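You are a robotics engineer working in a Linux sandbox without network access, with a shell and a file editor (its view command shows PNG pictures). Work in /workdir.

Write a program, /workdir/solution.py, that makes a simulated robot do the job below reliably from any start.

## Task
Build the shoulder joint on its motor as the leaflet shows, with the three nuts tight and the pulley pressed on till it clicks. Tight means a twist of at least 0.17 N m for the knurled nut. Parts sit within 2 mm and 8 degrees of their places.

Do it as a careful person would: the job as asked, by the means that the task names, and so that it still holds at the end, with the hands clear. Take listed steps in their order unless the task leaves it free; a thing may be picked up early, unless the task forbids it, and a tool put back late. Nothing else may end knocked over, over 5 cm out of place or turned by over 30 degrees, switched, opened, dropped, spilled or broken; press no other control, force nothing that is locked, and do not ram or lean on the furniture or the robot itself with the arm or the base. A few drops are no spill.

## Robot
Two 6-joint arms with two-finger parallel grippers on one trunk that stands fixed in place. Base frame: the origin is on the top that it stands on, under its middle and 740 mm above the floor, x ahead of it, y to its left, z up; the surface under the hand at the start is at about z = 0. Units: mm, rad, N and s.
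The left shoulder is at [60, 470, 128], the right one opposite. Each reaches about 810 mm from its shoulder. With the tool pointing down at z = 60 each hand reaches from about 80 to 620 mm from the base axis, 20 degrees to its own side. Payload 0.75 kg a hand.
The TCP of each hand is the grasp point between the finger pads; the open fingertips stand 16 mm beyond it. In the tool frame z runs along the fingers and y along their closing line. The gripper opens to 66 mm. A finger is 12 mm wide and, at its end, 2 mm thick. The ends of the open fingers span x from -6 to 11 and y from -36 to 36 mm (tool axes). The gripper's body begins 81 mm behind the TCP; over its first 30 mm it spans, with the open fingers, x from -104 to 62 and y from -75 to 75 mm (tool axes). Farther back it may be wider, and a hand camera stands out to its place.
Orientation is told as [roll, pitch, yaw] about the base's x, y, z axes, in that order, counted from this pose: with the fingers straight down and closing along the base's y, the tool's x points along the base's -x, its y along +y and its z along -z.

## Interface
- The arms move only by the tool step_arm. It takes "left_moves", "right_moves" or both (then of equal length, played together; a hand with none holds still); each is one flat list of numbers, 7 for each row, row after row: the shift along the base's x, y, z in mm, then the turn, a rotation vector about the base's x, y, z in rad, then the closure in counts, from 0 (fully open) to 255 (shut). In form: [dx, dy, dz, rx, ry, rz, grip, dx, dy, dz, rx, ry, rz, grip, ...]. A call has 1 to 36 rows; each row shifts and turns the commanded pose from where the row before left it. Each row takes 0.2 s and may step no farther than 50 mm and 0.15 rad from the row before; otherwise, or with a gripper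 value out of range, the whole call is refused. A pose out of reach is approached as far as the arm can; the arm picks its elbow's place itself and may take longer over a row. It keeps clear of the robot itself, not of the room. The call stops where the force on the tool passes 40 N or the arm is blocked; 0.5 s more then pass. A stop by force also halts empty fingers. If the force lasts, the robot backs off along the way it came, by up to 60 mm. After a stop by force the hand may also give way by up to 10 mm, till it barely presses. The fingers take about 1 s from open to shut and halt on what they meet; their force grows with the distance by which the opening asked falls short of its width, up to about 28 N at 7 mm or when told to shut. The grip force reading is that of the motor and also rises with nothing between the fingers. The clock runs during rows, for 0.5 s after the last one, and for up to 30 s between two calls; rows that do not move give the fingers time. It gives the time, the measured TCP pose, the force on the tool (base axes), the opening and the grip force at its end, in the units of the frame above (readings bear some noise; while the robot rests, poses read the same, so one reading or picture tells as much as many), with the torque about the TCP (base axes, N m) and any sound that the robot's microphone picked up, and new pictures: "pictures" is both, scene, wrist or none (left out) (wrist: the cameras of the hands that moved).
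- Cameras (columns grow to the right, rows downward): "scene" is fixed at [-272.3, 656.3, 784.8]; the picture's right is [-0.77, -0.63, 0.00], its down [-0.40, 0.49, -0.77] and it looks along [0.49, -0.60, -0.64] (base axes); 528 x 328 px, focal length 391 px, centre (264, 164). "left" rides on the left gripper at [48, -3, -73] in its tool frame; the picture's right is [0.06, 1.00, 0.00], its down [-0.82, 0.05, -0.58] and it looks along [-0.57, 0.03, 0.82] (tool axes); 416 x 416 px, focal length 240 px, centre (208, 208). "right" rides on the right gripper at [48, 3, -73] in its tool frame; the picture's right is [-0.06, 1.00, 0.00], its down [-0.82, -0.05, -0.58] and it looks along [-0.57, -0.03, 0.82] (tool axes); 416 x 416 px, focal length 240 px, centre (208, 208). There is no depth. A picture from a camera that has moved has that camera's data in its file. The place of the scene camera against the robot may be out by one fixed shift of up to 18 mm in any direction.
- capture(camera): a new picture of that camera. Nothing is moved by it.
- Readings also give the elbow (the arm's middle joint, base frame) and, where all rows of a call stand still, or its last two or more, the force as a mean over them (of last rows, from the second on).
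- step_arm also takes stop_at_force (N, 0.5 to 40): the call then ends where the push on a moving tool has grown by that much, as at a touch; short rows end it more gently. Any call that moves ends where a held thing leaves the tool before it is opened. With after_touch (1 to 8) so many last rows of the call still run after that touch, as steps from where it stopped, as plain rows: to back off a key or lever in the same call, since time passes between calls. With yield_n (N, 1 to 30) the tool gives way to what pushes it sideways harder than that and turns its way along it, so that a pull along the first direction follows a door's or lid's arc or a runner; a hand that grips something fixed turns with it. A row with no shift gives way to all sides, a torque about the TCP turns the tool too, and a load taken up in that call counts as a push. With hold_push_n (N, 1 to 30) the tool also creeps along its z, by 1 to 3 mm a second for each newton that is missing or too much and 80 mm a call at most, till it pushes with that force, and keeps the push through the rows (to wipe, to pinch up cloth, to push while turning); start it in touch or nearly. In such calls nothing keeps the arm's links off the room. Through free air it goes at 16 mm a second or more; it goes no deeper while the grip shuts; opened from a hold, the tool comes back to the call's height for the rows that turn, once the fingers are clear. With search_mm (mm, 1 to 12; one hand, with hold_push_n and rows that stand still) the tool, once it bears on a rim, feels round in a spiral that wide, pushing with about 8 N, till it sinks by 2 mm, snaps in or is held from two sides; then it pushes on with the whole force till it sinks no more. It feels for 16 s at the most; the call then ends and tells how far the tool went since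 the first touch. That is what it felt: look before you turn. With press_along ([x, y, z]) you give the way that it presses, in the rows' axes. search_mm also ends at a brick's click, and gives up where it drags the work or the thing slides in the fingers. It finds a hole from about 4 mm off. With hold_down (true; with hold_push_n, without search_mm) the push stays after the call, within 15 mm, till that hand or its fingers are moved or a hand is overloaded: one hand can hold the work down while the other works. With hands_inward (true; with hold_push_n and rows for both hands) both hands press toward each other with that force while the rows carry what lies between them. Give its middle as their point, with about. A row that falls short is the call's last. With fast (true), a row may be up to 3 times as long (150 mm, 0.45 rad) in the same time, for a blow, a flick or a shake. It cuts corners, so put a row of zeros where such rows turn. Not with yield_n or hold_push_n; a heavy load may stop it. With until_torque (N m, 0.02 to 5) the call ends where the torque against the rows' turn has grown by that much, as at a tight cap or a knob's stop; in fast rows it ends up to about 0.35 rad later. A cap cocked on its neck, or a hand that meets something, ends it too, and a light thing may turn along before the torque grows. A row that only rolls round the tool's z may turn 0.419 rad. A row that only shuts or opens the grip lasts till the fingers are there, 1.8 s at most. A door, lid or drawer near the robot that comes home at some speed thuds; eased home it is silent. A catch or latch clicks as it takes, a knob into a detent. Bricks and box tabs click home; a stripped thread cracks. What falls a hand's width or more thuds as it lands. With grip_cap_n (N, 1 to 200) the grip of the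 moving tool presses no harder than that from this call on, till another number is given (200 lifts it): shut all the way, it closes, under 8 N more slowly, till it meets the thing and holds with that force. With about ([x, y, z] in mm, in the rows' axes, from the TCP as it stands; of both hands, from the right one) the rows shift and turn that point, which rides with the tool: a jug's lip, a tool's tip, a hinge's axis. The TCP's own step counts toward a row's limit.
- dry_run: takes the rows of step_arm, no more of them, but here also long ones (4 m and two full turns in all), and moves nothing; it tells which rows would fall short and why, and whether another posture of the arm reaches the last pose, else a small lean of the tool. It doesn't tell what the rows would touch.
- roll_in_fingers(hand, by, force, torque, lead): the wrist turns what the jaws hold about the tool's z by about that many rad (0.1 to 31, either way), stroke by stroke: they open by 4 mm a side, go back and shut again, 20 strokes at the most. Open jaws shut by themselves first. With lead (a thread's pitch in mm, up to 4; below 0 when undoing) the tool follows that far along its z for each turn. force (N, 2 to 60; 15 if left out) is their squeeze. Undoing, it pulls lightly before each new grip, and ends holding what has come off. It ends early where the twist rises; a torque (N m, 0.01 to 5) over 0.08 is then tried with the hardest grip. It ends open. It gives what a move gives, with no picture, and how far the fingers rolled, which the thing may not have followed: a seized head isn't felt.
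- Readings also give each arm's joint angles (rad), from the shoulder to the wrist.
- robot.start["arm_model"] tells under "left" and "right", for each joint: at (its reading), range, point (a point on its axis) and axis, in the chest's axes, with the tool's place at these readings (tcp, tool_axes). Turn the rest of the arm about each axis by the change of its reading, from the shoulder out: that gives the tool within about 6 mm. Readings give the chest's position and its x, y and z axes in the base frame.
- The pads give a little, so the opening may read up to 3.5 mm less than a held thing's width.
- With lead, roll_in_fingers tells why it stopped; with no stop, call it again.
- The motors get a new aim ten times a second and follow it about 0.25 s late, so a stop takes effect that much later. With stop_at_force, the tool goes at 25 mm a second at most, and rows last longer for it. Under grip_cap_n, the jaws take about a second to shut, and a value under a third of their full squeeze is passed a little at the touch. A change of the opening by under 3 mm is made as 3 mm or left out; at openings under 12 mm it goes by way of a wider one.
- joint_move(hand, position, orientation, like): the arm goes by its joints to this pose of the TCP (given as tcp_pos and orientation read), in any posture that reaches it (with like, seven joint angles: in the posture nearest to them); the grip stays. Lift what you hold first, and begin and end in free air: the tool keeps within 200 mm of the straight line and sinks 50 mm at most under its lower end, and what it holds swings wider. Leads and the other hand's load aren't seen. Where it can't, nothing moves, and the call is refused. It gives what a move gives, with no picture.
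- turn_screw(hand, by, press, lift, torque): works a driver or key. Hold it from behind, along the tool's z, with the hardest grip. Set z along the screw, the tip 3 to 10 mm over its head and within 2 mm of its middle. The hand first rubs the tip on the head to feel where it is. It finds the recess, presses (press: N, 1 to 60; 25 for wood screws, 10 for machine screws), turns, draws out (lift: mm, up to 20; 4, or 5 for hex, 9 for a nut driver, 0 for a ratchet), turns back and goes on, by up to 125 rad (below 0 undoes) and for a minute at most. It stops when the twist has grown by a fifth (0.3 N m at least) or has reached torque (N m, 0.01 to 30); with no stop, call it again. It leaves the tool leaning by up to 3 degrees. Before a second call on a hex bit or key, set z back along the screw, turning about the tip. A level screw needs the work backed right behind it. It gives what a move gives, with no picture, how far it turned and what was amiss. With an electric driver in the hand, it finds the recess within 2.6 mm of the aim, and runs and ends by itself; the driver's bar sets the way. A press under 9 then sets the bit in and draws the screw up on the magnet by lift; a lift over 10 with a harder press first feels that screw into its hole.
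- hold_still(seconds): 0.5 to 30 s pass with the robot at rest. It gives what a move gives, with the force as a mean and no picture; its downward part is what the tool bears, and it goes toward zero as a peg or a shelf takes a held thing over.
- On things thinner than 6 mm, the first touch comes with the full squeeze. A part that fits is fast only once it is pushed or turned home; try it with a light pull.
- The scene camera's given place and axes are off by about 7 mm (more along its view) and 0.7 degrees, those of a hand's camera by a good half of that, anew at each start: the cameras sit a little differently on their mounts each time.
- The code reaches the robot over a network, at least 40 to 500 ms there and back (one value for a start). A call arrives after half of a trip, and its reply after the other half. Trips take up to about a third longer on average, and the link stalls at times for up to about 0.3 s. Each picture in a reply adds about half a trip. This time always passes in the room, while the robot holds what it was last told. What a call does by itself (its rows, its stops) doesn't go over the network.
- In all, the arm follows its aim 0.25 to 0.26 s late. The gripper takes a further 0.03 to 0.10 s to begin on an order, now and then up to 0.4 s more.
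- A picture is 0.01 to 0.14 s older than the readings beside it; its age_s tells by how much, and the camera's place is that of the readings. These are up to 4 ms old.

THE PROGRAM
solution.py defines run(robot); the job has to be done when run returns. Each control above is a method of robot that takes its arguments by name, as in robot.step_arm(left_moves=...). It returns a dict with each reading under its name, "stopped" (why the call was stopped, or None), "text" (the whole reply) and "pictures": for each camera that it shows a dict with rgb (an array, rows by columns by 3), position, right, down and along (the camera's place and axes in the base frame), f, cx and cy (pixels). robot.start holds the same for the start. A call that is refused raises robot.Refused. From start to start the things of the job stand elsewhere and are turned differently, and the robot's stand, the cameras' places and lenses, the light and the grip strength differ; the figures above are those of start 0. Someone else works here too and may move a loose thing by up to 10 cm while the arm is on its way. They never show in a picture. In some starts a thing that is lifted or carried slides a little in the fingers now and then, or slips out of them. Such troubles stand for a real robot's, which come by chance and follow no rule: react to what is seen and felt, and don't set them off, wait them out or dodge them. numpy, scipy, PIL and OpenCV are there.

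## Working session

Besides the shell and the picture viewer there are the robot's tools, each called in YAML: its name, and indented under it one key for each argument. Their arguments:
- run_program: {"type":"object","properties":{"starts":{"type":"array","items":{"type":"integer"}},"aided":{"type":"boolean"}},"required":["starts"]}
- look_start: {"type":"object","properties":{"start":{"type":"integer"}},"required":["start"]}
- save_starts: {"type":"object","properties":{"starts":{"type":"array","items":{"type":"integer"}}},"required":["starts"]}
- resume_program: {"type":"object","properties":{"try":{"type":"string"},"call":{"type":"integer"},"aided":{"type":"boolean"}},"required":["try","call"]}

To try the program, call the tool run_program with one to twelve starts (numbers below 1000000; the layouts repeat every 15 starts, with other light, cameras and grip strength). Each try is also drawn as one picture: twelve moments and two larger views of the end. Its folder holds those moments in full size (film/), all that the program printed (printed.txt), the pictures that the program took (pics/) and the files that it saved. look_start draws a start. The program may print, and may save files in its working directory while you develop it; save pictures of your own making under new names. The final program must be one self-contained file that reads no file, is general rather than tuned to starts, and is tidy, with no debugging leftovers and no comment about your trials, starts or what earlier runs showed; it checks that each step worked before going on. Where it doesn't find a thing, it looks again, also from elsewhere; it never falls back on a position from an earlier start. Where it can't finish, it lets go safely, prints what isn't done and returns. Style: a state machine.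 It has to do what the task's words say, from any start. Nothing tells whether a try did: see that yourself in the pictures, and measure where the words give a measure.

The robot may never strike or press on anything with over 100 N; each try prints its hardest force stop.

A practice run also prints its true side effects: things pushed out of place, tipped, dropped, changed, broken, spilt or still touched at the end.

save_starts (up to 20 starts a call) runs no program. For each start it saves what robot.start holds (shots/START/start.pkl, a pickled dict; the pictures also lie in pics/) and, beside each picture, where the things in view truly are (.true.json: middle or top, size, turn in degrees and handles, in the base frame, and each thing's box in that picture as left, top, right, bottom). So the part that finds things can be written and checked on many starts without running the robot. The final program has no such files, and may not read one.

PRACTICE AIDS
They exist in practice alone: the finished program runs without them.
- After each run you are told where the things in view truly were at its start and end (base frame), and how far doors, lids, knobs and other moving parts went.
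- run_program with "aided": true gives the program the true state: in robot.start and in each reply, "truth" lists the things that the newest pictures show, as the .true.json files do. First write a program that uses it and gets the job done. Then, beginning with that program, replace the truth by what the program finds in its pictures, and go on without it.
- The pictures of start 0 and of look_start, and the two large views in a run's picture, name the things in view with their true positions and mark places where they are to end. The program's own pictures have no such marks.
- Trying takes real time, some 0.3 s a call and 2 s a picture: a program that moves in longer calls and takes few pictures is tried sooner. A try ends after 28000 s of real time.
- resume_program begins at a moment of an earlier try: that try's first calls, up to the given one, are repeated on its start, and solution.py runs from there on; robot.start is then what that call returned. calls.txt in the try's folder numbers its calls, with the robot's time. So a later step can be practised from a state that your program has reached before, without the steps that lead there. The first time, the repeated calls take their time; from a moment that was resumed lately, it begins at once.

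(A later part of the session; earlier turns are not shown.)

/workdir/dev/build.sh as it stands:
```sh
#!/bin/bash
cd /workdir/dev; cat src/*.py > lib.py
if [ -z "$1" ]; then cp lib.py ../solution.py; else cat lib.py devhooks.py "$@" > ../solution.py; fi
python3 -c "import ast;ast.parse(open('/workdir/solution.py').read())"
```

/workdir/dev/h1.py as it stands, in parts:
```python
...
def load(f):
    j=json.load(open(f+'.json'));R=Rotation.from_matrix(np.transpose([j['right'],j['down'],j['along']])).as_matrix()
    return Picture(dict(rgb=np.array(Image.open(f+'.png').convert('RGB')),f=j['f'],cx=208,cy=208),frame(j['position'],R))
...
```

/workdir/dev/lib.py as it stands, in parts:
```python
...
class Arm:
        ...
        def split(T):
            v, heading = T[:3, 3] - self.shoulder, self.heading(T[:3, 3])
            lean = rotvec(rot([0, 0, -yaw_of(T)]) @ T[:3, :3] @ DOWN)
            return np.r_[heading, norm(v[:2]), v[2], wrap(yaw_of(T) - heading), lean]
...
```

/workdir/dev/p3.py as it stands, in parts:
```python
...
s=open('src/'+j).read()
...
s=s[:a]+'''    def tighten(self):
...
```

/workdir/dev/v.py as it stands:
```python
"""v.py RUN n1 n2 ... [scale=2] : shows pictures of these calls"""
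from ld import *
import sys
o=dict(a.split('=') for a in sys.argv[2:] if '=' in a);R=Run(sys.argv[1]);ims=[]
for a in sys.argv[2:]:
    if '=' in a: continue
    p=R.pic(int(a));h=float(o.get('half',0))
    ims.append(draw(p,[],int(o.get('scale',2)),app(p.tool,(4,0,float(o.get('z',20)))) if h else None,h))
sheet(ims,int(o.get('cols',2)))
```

```bash
cd /workdir/dev; awk '/CATCH_THREAD/{f=1} f' ../runs/024_start1/trace.txt | grep -v "back twist\|REGRIP\|RUN_DOWN" | sed -e 's/ paint=True//' -e 's/cnt=[0-9]* //' | cut -c1-110 | awk '/ motor score/{m=$0; sub(/.*motor /,"",m); next} / check /{print $0 " | " m; next} {print}' | head -150
```

```text
455 CATCH_THREAD nut t=887.3
  457 spin turn=2.41 left=35.59 twist=0.09 gap=23.90 off=[0.88 -0.41 6.28]
  458 pull rose=0.00 Fz=-5.70
  461 check score=0.66 d=[0.14 -0.69 6.19 -0.79 0.62 -0.00] | score=0.63 d=[0.36 0.26 -0.07 -0.02 -0.13 0.02]
  471 regrip left=36.90 held=[2.48 -0.05 17.84] gap=23.80 tilt=0.18
  473 spin turn=4.79 left=32.12 twist=0.15 gap=23.70 off=[1.12 -0.35 5.29]
  476 check score=0.67 d=[0.08 -0.56 5.18 -0.50 0.35 -0.00] | score=0.63 d=[0.51 0.24 0.02 -0.04 -0.08 0.13]
  484 regrip left=32.28 held=[1.44 -0.07 19.51] gap=23.40 tilt=0.19
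  486 spin turn=4.79 left=27.49 twist=0.13 gap=23.30 off=[2.13 0.68 5.11]
  489 check score=0.68 d=[0.23 -0.81 4.87 -1.14 0.49 -0.00] | score=0.65 d=[0.31 0.31 0.18 -0.04 -0.07 0.01]
  492 regrip left=28.74 held=[2.59 -0.69 20.04] gap=23.20 tilt=0.46
  494 spin turn=4.80 left=23.94 twist=0.10 gap=23.20 off=[2.92 1.07 7.50]
  497 check score=0.58 d=[0.15 -0.56 3.84 -0.57 0.22 -0.00] | score=0.64 d=[0.20 0.16 0.11 -0.09 -0.06 0.02]
  501 regrip left=24.02 held=[2.10 -0.20 19.78] gap=23.40 tilt=1.10
  503 spin turn=4.80 left=19.22 twist=0.09 gap=23.30 off=[-0.17 -0.45 2.75]
  506 check score=0.60 d=[0.03 -0.30 2.65 0.02 0.07 -0.00] | score=0.63 d=[0.41 0.67 -0.06 -0.07 -0.10 0.29]
  514 regrip left=18.20 held=[1.96 -0.32 19.37] gap=23.50 tilt=0.97
  516 spin turn=4.79 left=13.40 twist=0.13 gap=23.40 off=[0.75 0.11 4.90]
  519 check score=0.63 d=[0.09 -0.38 2.09 0.12 0.05 -0.00] | score=0.62 d=[0.44 0.58 -0.12 -0.02 -0.10 0.29]
  524 regrip left=13.30 held=[2.20 -0.11 20.44] gap=23.50 tilt=1.42
  526 spin turn=4.79 left=8.51 twist=0.12 gap=23.40 off=[0.73 0.59 1.38]
  529 check score=0.64 d=[0.24 -0.67 1.64 -0.61 0.08 -0.00] | score=0.62 d=[0.19 0.71 0.03 -0.08 -0.03 0.37]
  536 regrip left=9.23 held=[1.94 0.72 19.52] gap=23.50 tilt=1.94
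  538 spin turn=4.79 left=4.44 twist=0.09 gap=23.40 off=[0.04 2.42 1.45]
  541 MOTOR MOVED 
  541 check score=0.59 d=[0.11 -0.32 0.54 0.07 0.16 -0.00] | score=0.59 d=[-0.20 1.63 -0.08 -0.03 -0.10 1.48]
  544 regrip left=4.03 held=[4.86 -0.39 20.68] gap=23.40 tilt=3.38
544 TIGHTEN nut t=1016.4
  545 turn twist=0.01 raw=0.12 left=3.73 gap=23.40 off=[-0.17 2.91 0.48] roll=2.09
  546 turn twist=-0.01 raw=0.10 left=3.43 gap=23.40 off=[-0.28 3.02 0.46] roll=1.79
  547 turn twist=0.00 raw=0.11 left=3.13 gap=23.40 off=[-0.05 3.03 0.66] roll=1.49
  548 turn twist=0.04 raw=0.15 left=2.83 gap=23.40 off=[-0.10 3.08 0.71] roll=1.19
  549 turn twist=-0.05 raw=0.06 left=2.53 gap=23.40 off=[0.32 2.90 0.49] roll=0.90
  550 turn twist=0.00 raw=0.11 left=2.23 gap=23.40 off=[0.21 2.62 0.61] roll=0.60
  551 turn twist=-0.03 raw=0.08 left=1.93 gap=23.40 off=[0.27 2.75 0.50] roll=0.30
  552 turn twist=0.03 raw=0.14 left=1.63 gap=23.40 off=[0.27 2.41 0.68] roll=0.01
  553 turn twist=0.02 raw=0.13 left=1.33 gap=23.40 off=[0.34 2.16 0.55] roll=-0.28
  554 turn twist=-0.01 raw=0.10 left=1.03 gap=23.30 off=[0.11 2.13 0.42] roll=-0.58
  555 turn twist=0.05 raw=0.16 left=0.73 gap=23.30 off=[0.19 2.03 0.26] roll=-0.88
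  556 turn twist=0.17 raw=0.28 left=0.43 gap=23.30 off=[0.15 2.04 0.28] roll=-1.17
  557 turn twist=0.12 raw=0.23 left=0.36 gap=23.40 off=[0.08 2.13 0.28] roll=-1.23
  558 turn twist=0.17 raw=0.28 left=0.29 gap=23.40 off=[-0.21 2.21 0.18] roll=-1.29
  559 turn twist=0.23 raw=0.34 left=0.22 gap=23.40 off=[-0.19 2.44 0.19] roll=-1.36
  560 turn twist=0.18 raw=0.29 left=0.15 gap=23.50 off=[-0.06 2.63 0.18] roll=-1.41
560 RELEASE nut t=1039.1
563 CHECK nut t=1043.2
  564 check score=0.60 d=[-0.22 -0.09 0.69 0.11 -0.14 -0.00] | score=0.61 d=[0.06 0.87 0.43 -0.24 0.13 0.07]
564 TICK_OFF nut t=1044.6
564 NEXT_PART nut t=1044.6
564 CHOOSE nut t=1044.6
564 PLAN_GRIP nut t=1044.6
  565 choose kind=nut cost=52.62 at=[348.73 180.68 0.17] roll=-1.83 lean=0.00
565 APPROACH nut t=1044.6
  566 refit score=0.77 d=[-1.77 -0.76 0.40 0.00 -0.02 -0.00] z=0.57
566 TAKE nut t=1050.3
  568 refit score=0.79 d=[-0.25 0.10 -0.34 -0.00 0.01 -0.00] z=0.23
  570 take gap=23.70 force=29.50 off=[-0.33 -0.20 -0.52]
  571 held score=0.76 d=[0.20 -0.06 -0.35 -0.07 0.05 -0.00] gap=23.70
571 CARRY nut t=1058.0
  572 held score=0.48 d=[-0.24 -0.05 0.17 -0.14 0.53 0.00] gap=23.70
572 ALIGN nut t=1064.0
  573 held score=0.69 d=[-0.16 -0.09 0.06 -0.30 0.46 -0.00] gap=23.70
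  574 hover off=[0.11 -0.33 2.26]
574 INSERT nut t=1069.0
  575 sink off=[-1.24 0.02 0.50] z=40.30 Fz=2.20
575 CATCH_THREAD nut t=1070.4
  577 spin turn=2.35 left=35.65 twist=0.09 gap=23.50 off=[1.06 0.92 7.39]
  578 pull rose=-0.01 Fz=-7.40
  581 check score=0.70 d=[0.17 -0.43 5.65 0.27 -0.06 0.00] | score=0.72 d=[-0.52 0.06 0.35 -0.17 0.12 0.32]
  584 regrip left=35.59 held=[1.51 -0.45 19.44] gap=23.70 tilt=0.84
  586 spin turn=4.79 left=30.80 twist=0.14 gap=23.30 off=[-0.61 0.11 5.80]
  589 check score=0.68 d=[0.18 -0.43 4.97 0.30 0.14 -0.00] | score=0.71 d=[-0.71 0.08 0.33 -0.19 -0.04 0.97]
  593 regrip left=30.96 held=[1.87 -0.23 20.33] gap=23.50 tilt=1.23
  595 spin turn=4.79 left=26.17 twist=0.13 gap=23.40 off=[-1.99 -0.10 5.29]
  598 MOTOR MOVED 
  598 check score=0.68 d=[0.20 -0.64 4.46 -0.23 -0.13 0.00] | score=0.64 d=[-1.37 0.17 0.32 0.01 0.01 1.29]
  603 regrip left=26.92 held=[2.49 -0.20 19.82] gap=23.50 tilt=2.05
  605 spin turn=4.79 left=22.13 twist=0.11 gap=23.40 off=[-4.00 -0.45 4.84]
  608 check score=0.61 d=[-0.00 -0.19 3.07 0.20 0.19 -0.00] | score=0.70 d=[-0.93 0.32 0.25 -0.08 -0.06 1.07]
  614 regrip left=21.00 held=[2.53 0.14 20.62] gap=23.50 tilt=2.85
  616 spin turn=4.79 left=16.21 twist=0.11 gap=23.50 off=[-4.88 -0.18 3.81]
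  619 MOTOR MOVED 
  619 check score=0.67 d=[0.18 -0.61 2.92 0.10 0.35 -0.00] | score=0.73 d=[-1.38 0.81 0.37 -0.09 -0.02 1.77]
  623 regrip left=17.06 held=[3.02 -0.55 20.03] gap=23.50 tilt=3.66
  625 spin turn=4.79 left=12.28 twist=0.13 gap=23.60 off=[-6.20 -0.15 3.65]
  628 check score=0.64 d=[0.13 -0.53 2.03 0.12 0.66 -0.00] | score=0.71 d=[-0.90 0.14 0.39 -0.23 -0.04 0.73]
  631 regrip left=12.47 held=[3.07 0.69 20.06] gap=23.50 tilt=4.65
  633 spin turn=4.79 left=7.68 twist=0.14 gap=23.70 off=[-6.95 0.21 3.29]
  636 MOTOR MOVED 
  636 check score=0.60 d=[0.27 -0.68 1.55 0.24 0.29 -0.00] | score=0.71 d=[-1.42 0.35 0.32 -0.24 0.01 1.36]
  640 regrip left=8.50 held=[2.95 -0.16 19.20] gap=23.40 tilt=5.28
  642 spin turn=4.79 left=3.71 twist=0.07 gap=23.60 off=[-5.93 0.90 2.41]
  645 check score=0.51 d=[0.12 -0.23 0.20 0.19 0.08 -0.00] | score=0.69 d=[-0.20 -0.05 0.27 -0.24 0.03 0.05]
  649 regrip left=2.74 held=[4.77 0.25 19.78] gap=23.40 tilt=6.15
649 TIGHTEN nut t=1184.0
  650 turn twist=0.03 raw=0.14 left=2.44 gap=23.40 off=[-7.77 -1.36 1.09] roll=2.09
  651 turn twist=0.01 raw=0.12 left=2.14 gap=23.50 off=[-8.25 -1.36 1.11] roll=1.79
  652 turn twist=-0.02 raw=0.09 left=1.84 gap=23.60 off=[-8.28 -1.22 1.28] roll=1.49
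  653 turn twist=-0.03 raw=0.08 left=1.54 gap=23.70 off=[-8.60 -1.03 1.21] roll=1.19
  654 turn twist=-0.03 raw=0.08 left=1.24 gap=23.70 off=[-8.59 -0.93 1.36] roll=0.90
  655 turn twist=-0.00 raw=0.11 left=0.94 gap=23.70 off=[-8.88 -0.91 1.32] roll=0.60
  656 turn twist=-0.00 raw=0.11 left=0.64 gap=23.60 off=[-9.01 -0.73 1.27] roll=0.31
  657 turn twist=-0.02 raw=0.09 left=0.34 gap=23.50 off=[-8.79 -0.40 1.21] roll=0.01
  658 turn twist=0.02 raw=0.13 left=0.04 gap=23.40 off=[-8.65 -0.32 0.91] roll=-0.28
  659 turn twist=-0.03 raw=0.08 left=-0.26 gap=23.30 off=[-8.58 -0.24 0.87] roll=-0.58
  660 turn twist=0.02 raw=0.13 left=-0.56 gap=23.40 off=[-8.59 -0.03 1.10] roll=-0.88
  661 turn twist=0.11 raw=0.22 left=-0.86 gap=23.50 off=[-8.22 -0.03 0.98] roll=-1.17
  662 turn twist=0.06 raw=0.17 left=-0.93 gap=23.50 off=[-8.23 -0.04 0.97] roll=-1.23
  663 turn twist=0.12 raw=0.23 left=-1.00 gap=23.50 off=[-8.13 -0.04 0.97] roll=-1.29
  664 turn twist=0.10 raw=0.21 left=-1.07 gap=23.50 off=[-8.06 -0.01 0.95] roll=-1.35
  665 turn twist=0.12 raw=0.23 left=-1.14 gap=23.60 off=[-8.02 0.06 0.94] roll=-1.41
  666 turn twist=0.16 raw=0.27 left=-1.21 gap=23.60 off=[-7.96 0.16 0.93] roll=-1.47
  667 turn twist=0.22 raw=0.33 left=-1.28 gap=23.70 off=[-7.96 0.27 1.01] roll=-1.53
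  668 turn twist=0.23 raw=0.35 left=-1.35 gap=23.90 off=[-7.90 0.12 1.09] roll=-1.59
  669 turn twist=0.22 raw=0.33 left=-1.42 gap=24.10 off=[-7.82 0.16 1.07] roll=-1.65
669 RELEASE nut t=1212.5
672 CHECK nut t=1216.7
  673 check score=0.64 d=[0.26 -0.19 1.49 0.06 0.07 -0.00] | score=0.58 d=[-0.23 0.91 0.72 -0.21 0.16 -0.11]
673 TICK_OFF nut t=1217.9
673 NEXT_PART nut t=1217.9
673 CHOOSE nut t=1217.9
673 PLAN_GRIP nut t=1217.9
  674 choose kind=nut cost=12.04 at=[303.83 235.87 -0.08] roll=-0.80 lean=0.00
674 APPROACH nut t=1217.9
  675 refit score=0.52 d=[-0.54 0.45 -0.19 -0.01 0.01 0.00] z=-0.27
675 TAKE nut t=1223.7
  677 refit score=0.69 d=[-0.25 0.10 0.29 0.01 0.01 -0.00] z=0.02
  678 take gap=23.80 force=30.00 off=[0.45 0.11 -0.03]
  679 held score=0.68 d=[0.22 0.05 -0.05 0.16 0.69 -0.00] gap=23.80
679 CARRY nut t=1230.3
  680 held score=0.65 d=[-0.11 0.02 -0.02 -0.01 0.38 0.00] gap=23.80
680 ALIGN nut t=1235.4
  681 held score=0.75 d=[-0.33 -0.02 0.34 0.06 0.22 -0.00] gap=23.80
  682 hover off=[0.31 0.09 2.54]
682 INSERT nut t=1239.8
  683 sink off=[-0.41 -0.20 0.17] z=39.97 Fz=4.50
683 CATCH_THREAD nut t=1241.2
  685 spin turn=1.36 left=36.64 twist=0.13 gap=23.80 off=[0.72 0.08 7.01]
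  686 pull rose=0.00 Fz=-6.90
  689 check score=0.56 d=[0.38 -0.31 6.15 0.61 0.29 0.00] | score=0.55 d=[0.23 0.15 -0.04 0.01 -0.14 -0.27]
  693 regrip left=37.45 held=[2.22 -0.71 20.38] gap=23.70 tilt=0.32
  695 spin turn=3.58 left=33.87 twist=0.17 gap=23.60 off=[-3.91 -0.22 5.74]
  698 check score=0.56 d=[0.34 -0.13 5.47 0.32 -0.06 0.00] | score=0.52 d=[-2.06 0.06 0.04 0.02 -0.02 -2.35]
  701 regrip left=34.06 held=[1.97 0.67 20.68] gap=23.30 tilt=1.12
  703 spin turn=3.59 left=30.47 twist=0.16 gap=23.20 off=[-3.93 2.53 5.80]
  706 check score=0.56 d=[0.37 -0.16 5.02 0.13 -0.25 0.00] | score=0.52 d=[-2.07 0.07 -0.25 0.04 -0.06 -2.50]
  716 regrip left=30.90 held=[1.84 -0.81 20.73] gap=23.50 tilt=1.51
  718 spin turn=3.59 left=27.31 twist=0.11 gap=23.40 off=[-5.95 1.35 5.36]
  721 check score=0.58 d=[0.36 -0.24 4.44 0.30 -0.30 0.00] | score=0.52 d=[-3.10 0.26 0.17 0.05 -0.07 -3.67]
  728 regrip left=27.55 held=[3.11 -0.36 20.68] gap=23.70 tilt=2.58
```

```bash
cd /workdir/dev; cat > tr.sh <<'E'
#!/bin/bash
# tr.sh RUN FROM TO
awk -v a=$2 -v b=$3 '$1+0>=a && $1+0<=b' ../runs/$1/trace.txt | grep -v "back twist\|RUN_DOWN\|CHOOSE\|NEXT_PART\|PLAN_GRIP" | sed -e 's/ paint=True//' -e 's/cnt=[0-9]* //' -e 's/-0\.00/0/g' | cut -c1-${4:-130} | awk '/ motor score/{if(m)print m0; m0=$0; m=$0; sub(/.*motor /,"",m); next} / check /{print $0 " | " m; m=""; next} {if(m)print m0; m=""; print}'
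E
chmod +x tr.sh; ./tr.sh 024_start5 553 570; echo ...; ./tr.sh 024_start5 680 700 400; echo; ./tr.sh 024_start6 490 512; echo; ./tr.sh 024_start13 484 512; echo;  ./tr.sh 024_start1 835 853
```

```text
  554 refit score=0.60 d=[0.30 0.77 -0.29 0 0.01 0] z=-0.22
554 TAKE nut t=1195.5
  556 refit score=0.72 d=[-0.09 -0.25 0.12 0.00 0.01 0] z=-0.10
  559 take gap=23.90 force=29.50 off=[0.44 -0.56 -0.69]
    560 step_arm says: stopped in row 7 (left hand): the held thing left the tool; the commanded pose is now the measured one
  560 TROUBLE why=the left arm stopped short (stopped in row 7 (left hand): the held thing left the tool; the commanded pose is no
560 RECOVER nut t=1206.5
564 RESUME nut t=1213.0
  565 choose kind=nut cost=16.50 at=[310.79 231.20 -0.07] roll=-0.81 lean=0.00
565 APPROACH nut t=1213.0
  566 refit score=0.52 d=[0.25 0.20 -0.20 -0.01 0.01 0] z=-0.27
566 TAKE nut t=1217.1
  568 refit score=0.62 d=[-0.74 0.02 0.02 0 0.01 0] z=-0.25
  570 take gap=23.50 force=29.10 off=[0.35 0.05 -0.14]
...
  682 stock items=[('nut', 281, 271, 0.85)]
  683 choose kind=nut cost=1.68 at=[281.50 271.45 -0.19] roll=-0.14 lean=0.00
683 APPROACH nut t=1451.0
  684 refit score=0.35 d=[-1.53 -0.69 0.11 -0.01 0.00 0] z=-0.08
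  684 TROUBLE why=the nut is not where it was seen
684 RECOVER nut t=1457.6
685 RESUME nut t=1460.2
685 SURVEY nut t=1460.2
  690 stock items=[('nut', 281, 271, 0.83)]
  691 choose kind=nut cost=1.70 at=[281.57 271.56 -0.20] roll=-0.14 lean=0.00
691 APPROACH nut t=1483.8
  692 refit score=0.38 d=[-1.11 -0.41 0.05 0 0.00 0] z=-0.15
692 TAKE nut t=1490.3
  694 refit score=0.26 d=[-1.92 0.18 -0.39 0.00 0.01 0] z=-0.54
  694 TROUBLE why=the nut is not where it was seen
694 RECOVER nut t=1494.5
695 RESUME nut t=1497.0
695 SURVEY nut t=1497.0
  700 stock items=[('nut', 281, 271, 0.83)]

  495 hover off=[0.50 0.09 1.77]
495 INSERT nut t=869.5
  496 sink off=[1.28 -0.37 1.41] z=41.21 Fz=3.20
  497 sink off=[0.14 0.03 -0.21] z=39.59 Fz=-1.50
497 CATCH_THREAD nut t=872.3
  499 spin turn=2.39 left=35.61 twist=0.08 gap=23.80 off=[5.45 1.77 7.38]
  500 pull rose=7.77 Fz=-0.70
  500 TROUBLE why=the thread has not taken the nut
500 RECOVER nut t=876.3
501 RESUME nut t=878.3
501 CARRY nut t=878.3
  502 held score=0.76 d=[0.02 0 -0.01 0.05 -0.15 0.00] gap=23.80
  502 motor score=0.73 d=[-0.08 0.99 0.28 -0.23 -0.31 -0.07]
502 ALIGN nut t=884.7
  503 held score=0.75 d=[-0.12 -0.07 0.11 -0.27 0.27 0.00] gap=23.80
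  503 motor score=0.75 d=[-0.16 0.92 0.21 -0.26 -0.22 -0.21]
  511 hover off=[0.07 -0.66 0.84]
511 INSERT nut t=894.1
  512 sink off=[0.30 -0.30 -0.81] z=38.99 Fz=-0.80
512 CATCH_THREAD nut t=895.5

  487 regrip left=22.37 held=[2.25 -0.90 20.65] gap=23.70 tilt=4.76
  489 spin turn=4.77 left=17.60 twist=0.07 gap=23.30 off=[1.14 0.11 9.25]
489 REGRIP nut t=873.4
  492 check score=0.59 d=[0.08 -0.01 2.19 -0.08 0.15 0] | score=0.66 d=[0.80 -0.49 0.17 0.02 -0.11 -0.78]
  502 regrip left=16.06 held=[2.55 -0.24 23.98] gap=0.00 tilt=6.20
  502 TROUBLE why=the fingers missed the nut
502 RECOVER nut t=890.2
505 RESUME nut t=894.8
505 INSPECT nut t=894.8
  506 check score=0.53 d=[0.39 -0.09 2.08 -0.05 0.17 0] | score=0.63 d=[-0.68 -0.78 0.23 0.02 -0.05 -0.68]
  506 TROUBLE why=the nut is not home
506 RECOVER nut t=900.6
506 REACH_NUT nut t=900.6
509 REGRIP nut t=905.6
  512 check score=0.59 d=[0.20 0.05 2.37 -0.04 0.18 0] | score=0.66 d=[0.92 -0.75 0.48 0.04 -0.11 -0.70]

  838 hover off=[0.38 0.32 2.76]
838 INSERT pulley t=1467.0
  839 sink off=[-0.34 0.11 2.17] z=57.67 Fz=1.90
  840 sink off=[-0.43 0.15 1.97] z=57.47 Fz=2.70
  841 rock off=[0.49 0.23 0.79] z=56.29 Fz=0.30
  842 rock off=[-1.33 1.14 -0.45] z=55.05 Fz=-0.30
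842 PRESS pulley t=1473.9
  843 push force=3 F=[-1.2, 1.6, 4.3] z=[-0.85 0.87 51.08] clicks=0 tilt=3.03
  844 push force=6 F=[1.0, 5.1, 13.9] z=[-1.05 0.98 50.27] clicks=0 tilt=2.91
  845 push force=9 F=[0.2, 2.3, 16.3] z=[-1.09 0.75 50.26] clicks=0 tilt=2.81
  846 push force=12 F=[-1.3, -1.0, 18.7] z=[-1.16 0.69 50.15] clicks=0 tilt=2.70
    847 step_arm says: heard: snap
  847 push force=15 F=[-1.7, -8.9, 17.6] z=[-0.70 0.62 49.16] clicks=1 tilt=2.80
847 RELEASE pulley t=1484.0
850 CHECK pulley t=1488.5
  851 check score=0.84 d=[-0.57 0.12 2.04 2.64 2.26 -0.01] | score=0.79 d=[-0.07 -0.35 -0.15 -0.03 0.02 0.04]
851 INSPECT pulley t=1489.5
  852 check score=0.82 d=[-0.76 0.12 1.14 -0.14 -0.56 0] | score=0.78 d=[-0.14 -0.19 0.01 0 0.04 0.05]
852 TICK_OFF pulley t=1491.5
852 FINISH  t=1491.5
853 REPORT  t=1495.8
```

```bash
cd /workdir/dev; ./build.sh; python3 v.py 024_start5 554 556 566 684 692 694 scale=3 half=70 cols=3 z=30; python3 - <<'E'
import pickle
d=pickle.load(open('/workdir/runs/024_start5/log.pkl','rb'))
for l in d['log']:
    if l['n'] in(554,565,566,682,684,692,694): print(l['n'],[(t['centre'],t.get('tilt'),t['yaw']) for t in l['reply'].get('truth',[]) if 'nut' in t['name']])
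E
```

```text
554 []
565 []
566 []
682 []
684 []
692 []
694 []
```

View /workdir/tmp/m.png

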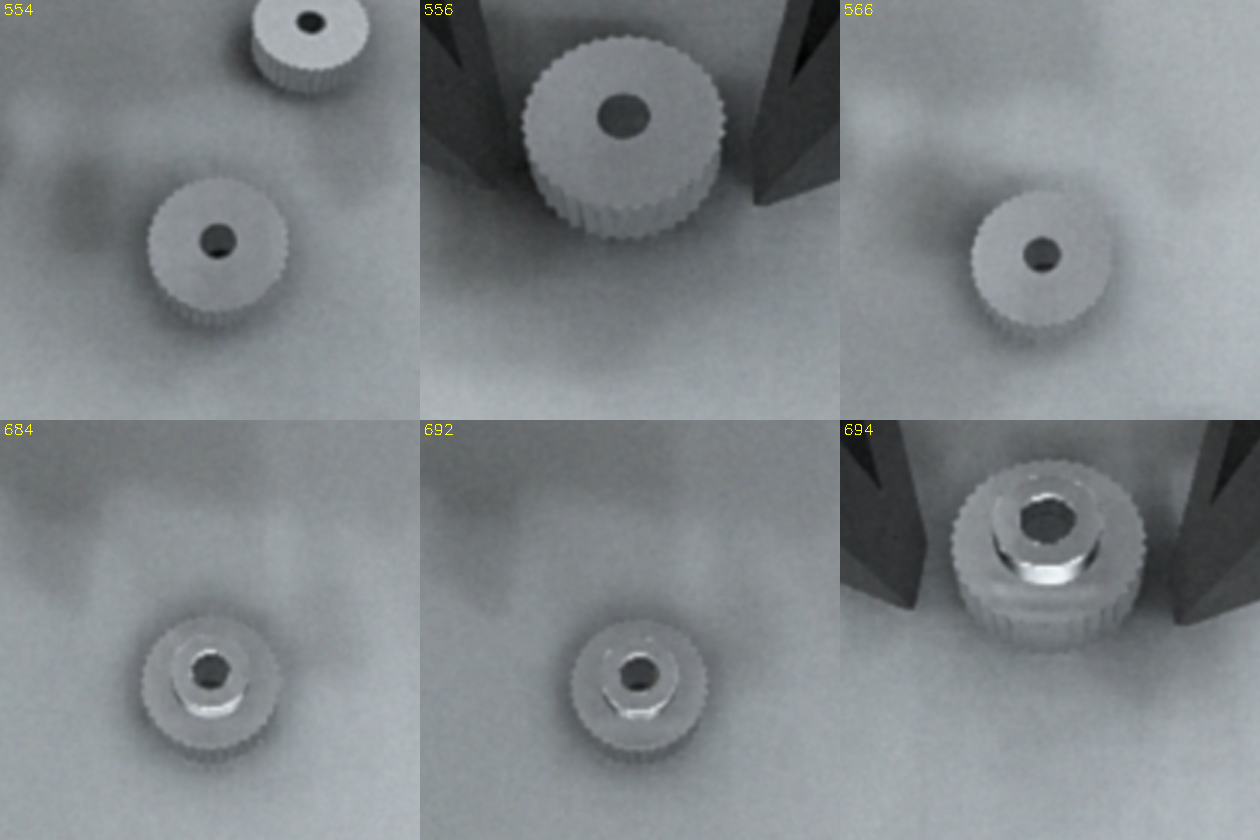

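```bash
cd /workdir/dev; python3 - <<'E'
import pickle,numpy as np
np.set_printoptions(precision=2,suppress=True,linewidth=200)
d=pickle.load(open('/workdir/runs/024_start5/log.pkl','rb'))
for l in d['log']:
    if 553<=l['n']<=564:
        r=l['reply'];print(l['n'],l['name'],r.get('t'),r.get('left_tcp_pos'),r.get('left_finger_gap'),r.get('left_gripper_force'),r.get('left_ft_force'),l['pics'],[(t['name'][:6],t['centre'],t.get('tilt')) for t in r.get('truth',[])][:20] if l['n'] in (554,560) else '')
        if l['n']==560: print(np.array(l['args']['left_moves']).reshape(-1,7)); print(r['text'])
for n in d['notes']:
    if n['tag']=='choose' and n['kind']=='nut': print(n['n'],n['at'])
# slides in the fingers
import glob
for f in sorted(glob.glob('/workdir/runs/024_start*/log.pkl')):
    d=pickle.load(open(f,'rb'))
    for n in d['notes']:
        if n['tag']=='held' and (abs(n['d'][:3]).max()>1.1 or abs(n['d'][3:]).max()>.035 or n['score']<.45): print(f[14:26],n['n'],round(n['score'],2),n['d']*[1,1,1,57.3,57.3,57.3],n['gap'])
E
python3 v.py 024_start5 556 560 scale=2 cols=2
```

```text
553 step_arm 1194.0 [323.5, 276.9, 70.6] 65.5 0.1 [0.6, -1.5, 2.1] [] 
554 step_arm 1195.5 [324.5, 276.5, 65.1] 65.5 0.1 [0.1, -0.4, 2.4] ['left'] [('should', [171.0, 4.0, 43.0], 0), ('brass ', [201.0, 23.0, 55.0], 0), ('brass ', [202.0, -12.0, 55.0], 0), ('brass ', [169.0, 39.0, 55.0], 0), ('brass ', [140.0, 20.0, 55.0], 0), ('brass ', [142.0, -15.0, 55.0], 0), ('brass ', [173.0, -31.0, 55.0], 0), ('spacer', [220.0, 35.0, 59.0], 0), ('spacer', [120.0, 31.0, 59.0], 0), ('spacer', [174.0, -54.0, 58.0], 0), ('nylon ', [171.0, 4.0, 54.0], 0), ('orange', [173.0, 3.0, 49.0], 0), ('blue c', [171.0, 7.0, 60.0], 0), ('blue l', [170.0, 8.0, 60.0], 0), ('output', [171.0, 4.0, 74.0], 1), ('three-', [172.0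, -10.0, 81.0], 0)]
555 step_arm 1197.3 [324.2, 276.8, 64.2] 33.6 0.1 [1.4, -0.9, 2.2] [] 
556 step_arm 1199.7 [323.6, 275.2, 19.9] 33.6 0.1 [1.2, -1.1, 3.4] ['left'] 
557 step_arm 1201.2 [323.0, 277.0, 20.0] 33.6 0.1 [3.0, -1.6, -4.1] [] 
558 step_arm 1202.5 [324.2, 275.8, 20.2] 33.6 0.0 [3.3, -0.3, -3.2] [] 
559 step_arm 1203.9 [324.3, 275.6, 20.4] 23.9 29.5 [2.4, -1.8, -0.4] [] 
560 step_arm 1206.5 [324.7, 274.2, 65.3] 0.0 22.8 [1.1, -1.4, 1.1] ['left'] [('should', [171.0, 4.0, 43.0], 0), ('brass ', [201.0, 23.0, 55.0], 0), ('brass ', [202.0, -12.0, 55.0], 0), ('brass ', [169.0, 39.0, 55.0], 0), ('brass ', [140.0, 20.0, 55.0], 0), ('brass ', [142.0, -15.0, 55.0], 0), ('brass ', [173.0, -31.0, 55.0], 0), ('spacer', [220.0, 35.0, 59.0], 0), ('spacer', [120.0, 31.0, 59.0], 0), ('spacer', [174.0, -54.0, 58.0], 0), ('nylon ', [171.0, 4.0, 54.0], 0), ('orange', [173.0, 3.0, 49.0], 0), ('blue c', [171.0, 7.0, 60.0], 0), ('blue l', [170.0, 8.0, 60.0], 0), ('output', [171.0, 4.0, 74.0], 1), ('three-', [172.0, -10.0, 81.0], 0)]
[[  2.   -1.4  13.7  -0.   -0.   -0.  255. ]
 [ -0.3   0.1   6.4  -0.    0.   -0.  255. ]
 [ -0.8  -0.2  14.7  -0.    0.    0.  255. ]
 [ -0.3   0.1   7.3  -0.    0.   -0.  255. ]
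 [ -0.1   0.    3.3  -0.    0.   -0.  255. ]
 [ -0.    0.    1.6  -0.    0.   -0.  255. ]
 [ -0.    0.   -0.    0.    0.    0.  255. ]]
t: 1206.5
left_tcp_pos: [324.7, 274.2, 65.3]
left_orientation: [-0.009, -0.023, -1.545]
left_ft_force: [1.1, -1.4, 1.1]
left_ft_torque: [0.09, 0.08, 0.01]
left_finger_gap: 0.0
left_gripper_force: 22.8
left_joint angles: [0.623, 0.049, 0.0, 2.084, 0.028, 1.002, -0.937]
left_elbow: [120.0, 427.1, 424.9]
right_tcp_pos: [248.2, -310.8, 214.9]
right_orientation: [-0.028, 0.03, 0.745]
right_ft_force: [0.0, 0.5, 0.2]
right_ft_torque: [0.01, 0.04, 0.04]
right_finger_gap: 65.7
right_gripper_force: 0.0
right_joint angles: [0.726, -0.351, 0.0, 1.976, -0.03, 1.548, -0.019]
right_elbow: [25.1, -500.9, 430.0]
left joints allow a turn about the tool's z of: [2.094, -4.014]
chest position: [-0.0, -0.1, 128.1]
chest axes: [[1.0, 0.0, 0.0], [0.0, 1.0, 0.0], [0.0, 0.0, 1.0]]
stopped in row 7 (left hand): the held thing left the tool; the commanded pose is now the measured one
561 step_arm 1208.0 [325.8, 273.2, 66.9] 0.0 22.7 [-1.2, 1.5, -3.0] [] 
562 step_arm 1209.5 [326.1, 273.0, 67.2] 30.0 0.0 [-0.6, 1.8, -1.6] [] 
563 step_arm 1211.9 [328.1, 271.2, 116.8] 30.0 0.0 [0.3, 1.3, -4.2] [] 
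564 joint_move 1213.0 [329.3, 277.5, 119.6] 30.0 0.1 [-5.8, 3.0, -2.0] [] 
450 [258.37 290.12   0.13]
552 [327.56 281.53   0.07]
565 [310.79 231.2   -0.07]
683 [281.5  271.45  -0.19]
691 [281.57 271.56  -0.2 ]
024_start1/l 53 0.66 [ 0.28 -0.15 -1.53 -0.66  2.56  0.  ] 11.8
024_start1/l 71 0.63 [ 0.18 -0.18 -1.42 -0.66  2.53 -0.  ] 11.8
024_start1/l 157 0.62 [ 0.18 -0.13 -1.61 -0.63  3.05 -0.  ] 11.5
024_start1/l 362 0.74 [ 1.11  0.02 -0.3   0.03 -0.74  0.  ] 12.8
024_start1/l 414 0.36 [ 0.13 -0.02  0.46 -0.1  -0.38 -0.92] 33.6
024_start1/l 415 0.45 [-0.1   0.07  0.11  0.39  0.45 -1.55] 33.6
024_start1/l 830 0.75 [-0.04 -0.04 -0.03 -0.39 -2.22 -0.  ] 38.5
024_start5/l 117 0.57 [ 0.37  0.05 -1.33 -0.44  1.98 -0.  ] 11.5
024_start5/l 425 0.65 [ 0.14  0.16 -0.51 -0.08  0.   -2.46] 33.6
024_start6/l 126 0.62 [ 0.47 -0.11 -1.94 -0.7   2.15  0.  ] 11.9
024_start6/l 285 0.78 [-1.4  -0.94 -1.21 -0.6   0.51 -3.27] 17.8
024_start6/l 326 0.8 [ 0.14  2.95 -0.22 -0.62  0.05 -3.59] 56.0
024_start6/l 456 0.65 [-1.   -0.37  0.22  0.15  0.4  -3.82] 33.7
024_start8/l 129 0.85 [ 2.07  0.04  0.98 -0.03 -2.04 -0.02] 11.9Traceback (most recent call last):
  File "/workdir/dev/v.py", line 7, in <module>
    p=R.pic(int(a));h=float(o.get('half',0))
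  File "/workdir/dev/ld.py", line 14, in pic
    note=[x for x in s.tags('pic') if x['n']==n][-1]
         ~~~~~~~~~~~~~~~~~~~~~~~~~~~~~~~~~~~~~~~^^^^
IndexError: list index out of range
```

```bash
cd /workdir/dev; cat > ins.py <<'E'
"""ins.py RUNS kind : compact insertion traces"""
import sys,glob,pickle,numpy as np
np.set_printoptions(precision=1,suppress=True,linewidth=200)
for f in sorted(glob.glob(f'/workdir/runs/{sys.argv[1]}*/log.pkl')):
    d=pickle.load(open(f,'rb'));kind=None;out=[]
    for n in d['notes']:
        t=n['tag']
        if t=='choose':
            kind=n['kind']
            if kind==sys.argv[2]: out.append('\n  %d cost %.0f roll %.1f lean %.2f'%(n['n'],n['cost'],n['roll'],n['lean']))
        if kind!=sys.argv[2]: continue
        if t=='hover': out.append('\n    %d H'%n['n'])
        if t in('sink','rock','down'): out.append('%s(%.1f,%.1f)%.1f'%(t[0],*n['off'][:2],n['z']))
        if t=='TROUBLE': out.append('TROUBLE')
        if t=='check': out.append('check %.2f %s'%(n['score'],n['d']*[1,1,1,57.3,57.3,57.3]))
    if out: print(f.split('/')[3],' '.join(out))
E
python3 ins.py 024 "orange disc"; python3 ins.py 024 "blue disc"
```

```text
024_start0 
  200 cost 142 roll 0.3 lean 0.00 
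    212 H s(-0.4,-0.2)22.2 r(0.9,-0.8)20.8 r(-0.6,1.3)17.7 r(0.8,0.0)17.6 r(-1.3,0.9)13.3 d(-0.8,-0.3)10.7 r(0.6,-0.1)10.1 r(-1.3,0.1)9.1 r(0.6,-0.4)9.1 r(-0.8,0.4)7.2 r(0.8,0.3)7.2 r(-0.8,0.4)6.8 r(0.7,0.4)7.1 r(-0.4,0.7)5.3 check 0.91 [ 0.1  0.3 -0.5 -0.1 -0.1 -0.8]
024_start1 
  193 cost 158 roll -0.7 lean 0.00 
    209 H s(-2.0,0.3)23.7 s(0.0,-0.3)20.5 r(0.7,-0.6)18.6 r(-1.8,0.1)18.4 r(0.8,-1.2)18.3 r(-1.7,0.1)18.4 r(0.7,-1.1)18.4 r(-1.4,0.5)15.7 d(-0.1,0.6)10.4 r(0.5,-1.2)10.5 r(-1.2,0.5)8.7 r(0.5,-1.0)9.1 r(-1.4,0.5)8.7 r(0.5,-1.1)9.3 r(-1.1,0.5)8.8 r(0.7,-0.6)8.9 r(-1.0,-0.3)8.6 r(1.0,-0.7)8.7 r(-0.8,0.4)6.5 r(0.5,-0.6)5.3 check 0.91 [ 0.1 -0.1 -0.6 -0.  -0.   0.4]
024_start10 
  214 cost 143 roll -0.1 lean 0.00 
    224 H s(-2.0,0.1)24.5 s(-0.5,0.3)22.2 r(0.9,-1.1)21.0 r(-1.9,-0.8)20.6 r(0.9,-1.3)20.7 r(-2.2,-1.0)20.7 r(1.0,-1.1)20.7 r(-1.8,-1.2)20.7 r(1.0,-1.1)20.8 r(-2.3,-0.8)20.5 r(1.0,-1.3)20.6 r(-2.5,-1.0)20.4 r(0.2,-1.3)20.4 r(-2.8,-1.3)20.7 r(0.8,-1.1)20.6 r(-2.7,-0.9)20.4 TROUBLE 
    244 H s(-1.9,0.0)22.9 r(0.8,-1.1)21.8 r(-4.0,-0.2)20.8 r(0.7,-1.1)20.7 r(-2.3,-0.6)20.7 r(0.7,-1.0)20.9 r(-2.1,-0.5)20.7 r(0.8,-1.2)20.7 r(-2.0,-0.9)20.6 r(0.6,-1.3)20.9 r(-2.8,-0.6)20.6 r(0.8,-1.1)20.4 r(-3.8,0.2)20.6 r(0.7,-0.7)20.5 r(-2.2,-0.6)20.4 TROUBLE 
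    266 H s(-1.4,-0.4)23.1 s(-0.1,0.1)20.8 r(1.0,-0.7)19.9 r(-2.0,1.0)18.2 r(0.8,-0.9)18.2 r(-1.3,0.7)16.5 d(-0.2,-0.4)11.1 r(0.5,-0.8)10.8 r(-1.2,0.2)9.1 r(0.7,-0.7)9.0 r(-1.4,-0.1)8.8 r(0.7,-0.5)8.8 r(-1.1,-0.5)8.6 r(0.7,-0.6)8.8 r(-1.6,0.1)8.5 r(0.8,-0.6)8.8 r(-1.4,-0.1)8.6 r(0.8,-0.4)8.9 r(-1.3,0.1)8.7 r(0.7,-0.3)9.0 r(-1.0,-0.3)8.6 TROUBLE 
    293 H s(-2.0,0.5)23.4 s(-2.0,-0.6)23.2 r(1.7,-2.1)22.6 r(0.8,-1.3)21.9 r(-3.1,0.1)21.2 r(0.8,-1.3)21.3 r(-3.2,-0.1)21.2 r(0.9,-0.9)21.1 r(-3.9,-0.7)21.1 r(0.9,-1.1)21.1 r(-2.2,-0.4)21.0 r(0.8,-1.1)21.5 r(-2.4,-0.5)21.1 r(1.0,-1.1)21.2 r(-1.4,0.4)16.9 d(-0.6,-1.0)11.0 r(0.5,-0.9)10.7 r(-1.2,0.4)9.4 r(0.6,-0.4)9.4 r(-1.4,-0.2)9.3 r(0.3,-0.7)9.9 r(-1.1,0.7)9.1 r(0.7,-0.8)10.1 r(-1.3,0.4)9.4 r(0.6,-0.9)9.8 r(-1.6,0.0)9.4 r(0.8,-0.8)9.4 r(-1.4,0.1)9.2 r(0.8,-0.5)10.0 r(-1.3,0.2)9.1 TROUBLE 
    327 H s(-0.6,0.7)22.5 r(1.0,-0.8)20.9 r(-2.3,1.2)18.9 r(0.8,-0.6)18.7 r(-1.8,0.2)18.7 r(0.7,-0.9)19.1 r(-1.3,0.3)15.6 d(-0.7,-0.2)11.1 r(0.5,-0.7)10.6 r(-1.2,0.2)8.8 r(-0.6,-0.4)9.1 r(-1.4,-0.0)8.7 r(-0.5,-0.5)9.2 r(-1.3,-0.1)8.9 r(1.1,-0.0)9.3 r(-1.4,0.2)8.9 r(0.8,-0.2)9.4 r(-1.1,0.5)8.9 r(0.8,-0.2)9.1 r(-1.4,0.2)8.8 r(0.9,-0.5)9.6 r(-1.1,0.2)8.8 TROUBLE 
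    353 H s(-1.3,0.5)23.1 s(-0.2,-0.0)22.9 r(0.5,-1.2)23.0 r(-2.6,0.9)21.2 r(0.6,-0.8)20.9 r(-2.3,-0.1)21.2 r(0.7,-1.3)21.0 r(-3.6,0.1)21.3 r(1.1,-0.8)20.9 r(-2.7,0.1)21.3 r(0.8,-1.0)20.9 r(-2.2,-0.6)21.2 r(0.8,-1.0)21.3 r(-2.0,-0.4)21.2 r(-0.7,-1.3)21.2 r(-1.9,0.2)21.2 TROUBLE 
    374 H s(-1.7,0.0)23.2 s(-1.6,0.0)23.0 r(1.0,-1.0)22.5 r(-0.7,0.7)18.9 r(0.7,-0.7)18.8 r(-1.1,0.6)17.7 r(-0.0,-1.0)17.5 d(-0.4,0.7)10.3 r(0.7,-0.5)9.8 r(-1.3,-0.0)9.5 r(0.3,-0.4)9.6 r(-0.9,-0.2)9.2 r(0.3,-0.4)9.5 r(-1.2,-0.2)9.4 r(0.6,-0.4)9.8 r(-0.9,0.1)9.4 r(-0.1,-0.0)9.5 r(-0.9,-0.2)9.4 r(0.4,-0.2)9.4 r(-1.3,0.2)9.5 r(0.6,-0.1)9.6 r(-1.4,0.3)9.5 TROUBLE
024_start13 
  199 cost 143 roll -0.2 lean 0.00 
    207 H s(0.0,-0.5)21.4 r(0.8,-1.1)21.1 r(-1.3,0.8)18.4 r(0.7,-0.5)17.4 d(0.3,0.4)10.1 r(0.4,-0.6)9.3 r(-0.8,0.4)6.8 r(0.8,0.1)5.9 check 0.90 [-0.2  0.1 -1.   0.1 -0.2 -1. ]
024_start14 
  204 cost 159 roll -0.7 lean 0.00 
    217 H s(-0.7,-0.3)22.7 r(1.0,-0.9)21.1 r(-1.9,-0.2)20.7 r(0.9,-0.8)20.7 r(-2.0,-0.2)20.5 r(0.7,-0.9)20.3 r(-1.6,0.2)18.5 r(0.9,-1.0)19.2 r(-2.0,0.0)18.4 r(1.1,-0.9)18.9 r(-1.2,-0.2)18.6 r(0.8,-1.0)18.9 r(-1.5,0.1)18.6 r(0.9,-1.0)18.9 r(-0.7,0.9)15.2 d(0.0,-0.9)9.7 r(0.8,-0.9)9.7 r(-0.7,-0.9)8.8 r(0.7,-0.9)8.9 r(-0.6,-0.3)8.6 r(0.1,-0.9)8.9 r(-0.5,-0.6)8.5 r(0.3,-0.8)8.8 r(-0.5,-0.5)8.5 r(0.7,-0.7)8.8 r(-0.6,-0.4)8.5 r(0.9,-0.6)8.7 r(-0.2,0.2)6.3 r(0.7,0.3)5.1 check 0.86 [-0.1  0.4 -0.6  0.  -0.1 -0.5]
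024_start5 
  201 cost 142 roll 0.2 lean 0.00 
    212 H s(-0.2,0.4)21.3 r(1.0,-0.4)21.1 r(-2.0,1.7)21.1 r(0.9,0.1)21.0 r(-0.6,1.3)21.0 r(0.6,-1.0)20.9 r(-1.5,0.7)18.7 r(0.6,-0.5)18.6 r(-1.3,0.6)15.4 d(-0.0,-0.3)11.4 r(0.8,-0.5)9.6 r(-1.2,0.8)9.4 r(0.6,-0.8)9.2 r(-0.7,0.5)7.0 r(0.6,0.2)7.0 r(-0.5,0.6)5.4 check 0.91 [ 0.   0.4 -0.5 -0.  -0.1 -1.1]
024_start6 
  219 cost 151 roll -1.4 lean 0.00 
    234 H s(0.1,0.2)21.8 r(0.2,-0.9)19.7 r(-1.1,1.0)16.0 d(-0.4,-0.7)10.0 r(0.1,-0.8)10.2 r(-1.7,0.5)8.9 r(0.3,-0.1)8.9 r(-1.3,0.6)8.8 r(0.3,-0.0)9.1 r(-0.7,0.8)7.2 r(0.3,0.8)7.5 r(-0.8,1.1)6.9 r(0.4,0.4)8.4 r(-0.9,1.1)6.9 r(0.6,0.3)7.6 r(-1.0,0.6)5.6 check 0.89 [-0.   0.1 -0.7 -0.  -0.1 -0.3]
024_start0 
  281 cost 69 roll 0.4 lean 0.00 
    299 H s(-0.6,0.4)22.9 r(-1.0,1.0)21.3 r(0.4,-0.7)19.7 r(-0.3,0.1)17.2 r(0.0,0.3)15.0 check 0.91 [-0.4 -0.1 -0.2  0.1 -0.2 -0.1]
024_start1 
  273 cost 64 roll 0.5 lean 0.00 
    283 H s(0.3,0.0)21.8 r(-1.0,0.5)21.6 r(0.6,-0.1)21.0 r(-1.1,0.1)20.7 r(0.5,-0.4)19.4 r(-0.6,0.5)17.4 r(-0.7,0.4)17.4 r(0.5,-0.3)17.2 r(-0.6,0.1)16.3 r(0.6,-0.2)14.7 check 0.89 [-0.4  0.5 -0.3 -0.1 -0.   0.1]
024_start13 
  267 cost 72 roll 0.2 lean 0.00 
    275 H s(0.4,0.5)23.4 s(0.4,0.0)22.2 r(-1.2,1.3)22.4 r(0.7,-0.6)22.9 r(-0.9,0.4)21.3 r(1.3,0.4)21.1 r(-1.1,1.0)20.9 r(0.9,0.6)20.9 r(-0.9,1.0)20.7 r(0.4,-0.5)18.6 r(-0.2,0.1)16.1 r(-0.2,0.2)14.9 check 0.78 [-0.6  0.2 -1.4 -0.3  0.1  0.1]
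024_start14 
  295 cost 71 roll 0.2 lean 0.00 
    306 H s(-1.2,1.2)23.6 s(-1.0,1.1)23.1 r(-3.5,1.5)23.6 r(1.2,-0.9)21.9 r(-0.8,0.9)21.4 r(0.7,-0.5)20.0 r(-0.6,0.4)18.7 r(0.6,-0.5)17.0 r(-0.3,0.1)14.9 check 0.85 [-0.2 -0.1 -0.5  0.1 -0.1  0. ]
024_start5 
  284 cost 70 roll 0.6 lean 0.00 
    297 H s(-1.0,0.5)22.8 r(-0.8,0.8)20.7 r(0.9,-0.4)19.8 r(-0.7,0.4)19.5 r(0.4,-0.6)18.2 r(-0.3,-0.2)15.8 r(-0.0,-0.1)14.5 check 0.91 [-0.1 -0.1 -0.4 -0.  -0.1 -0.1]
024_start6 
  313 cost 67 roll 0.4 lean 0.00 
    329 H s(-0.8,0.2)21.8 r(-1.0,0.7)20.7 r(0.8,-0.1)19.0 r(-0.5,0.2)18.1 r(0.8,-0.7)17.5 r(-0.3,0.1)15.4 check 0.90 [-0.1 -0.  -0.1  0.  -0.   0. ]
```

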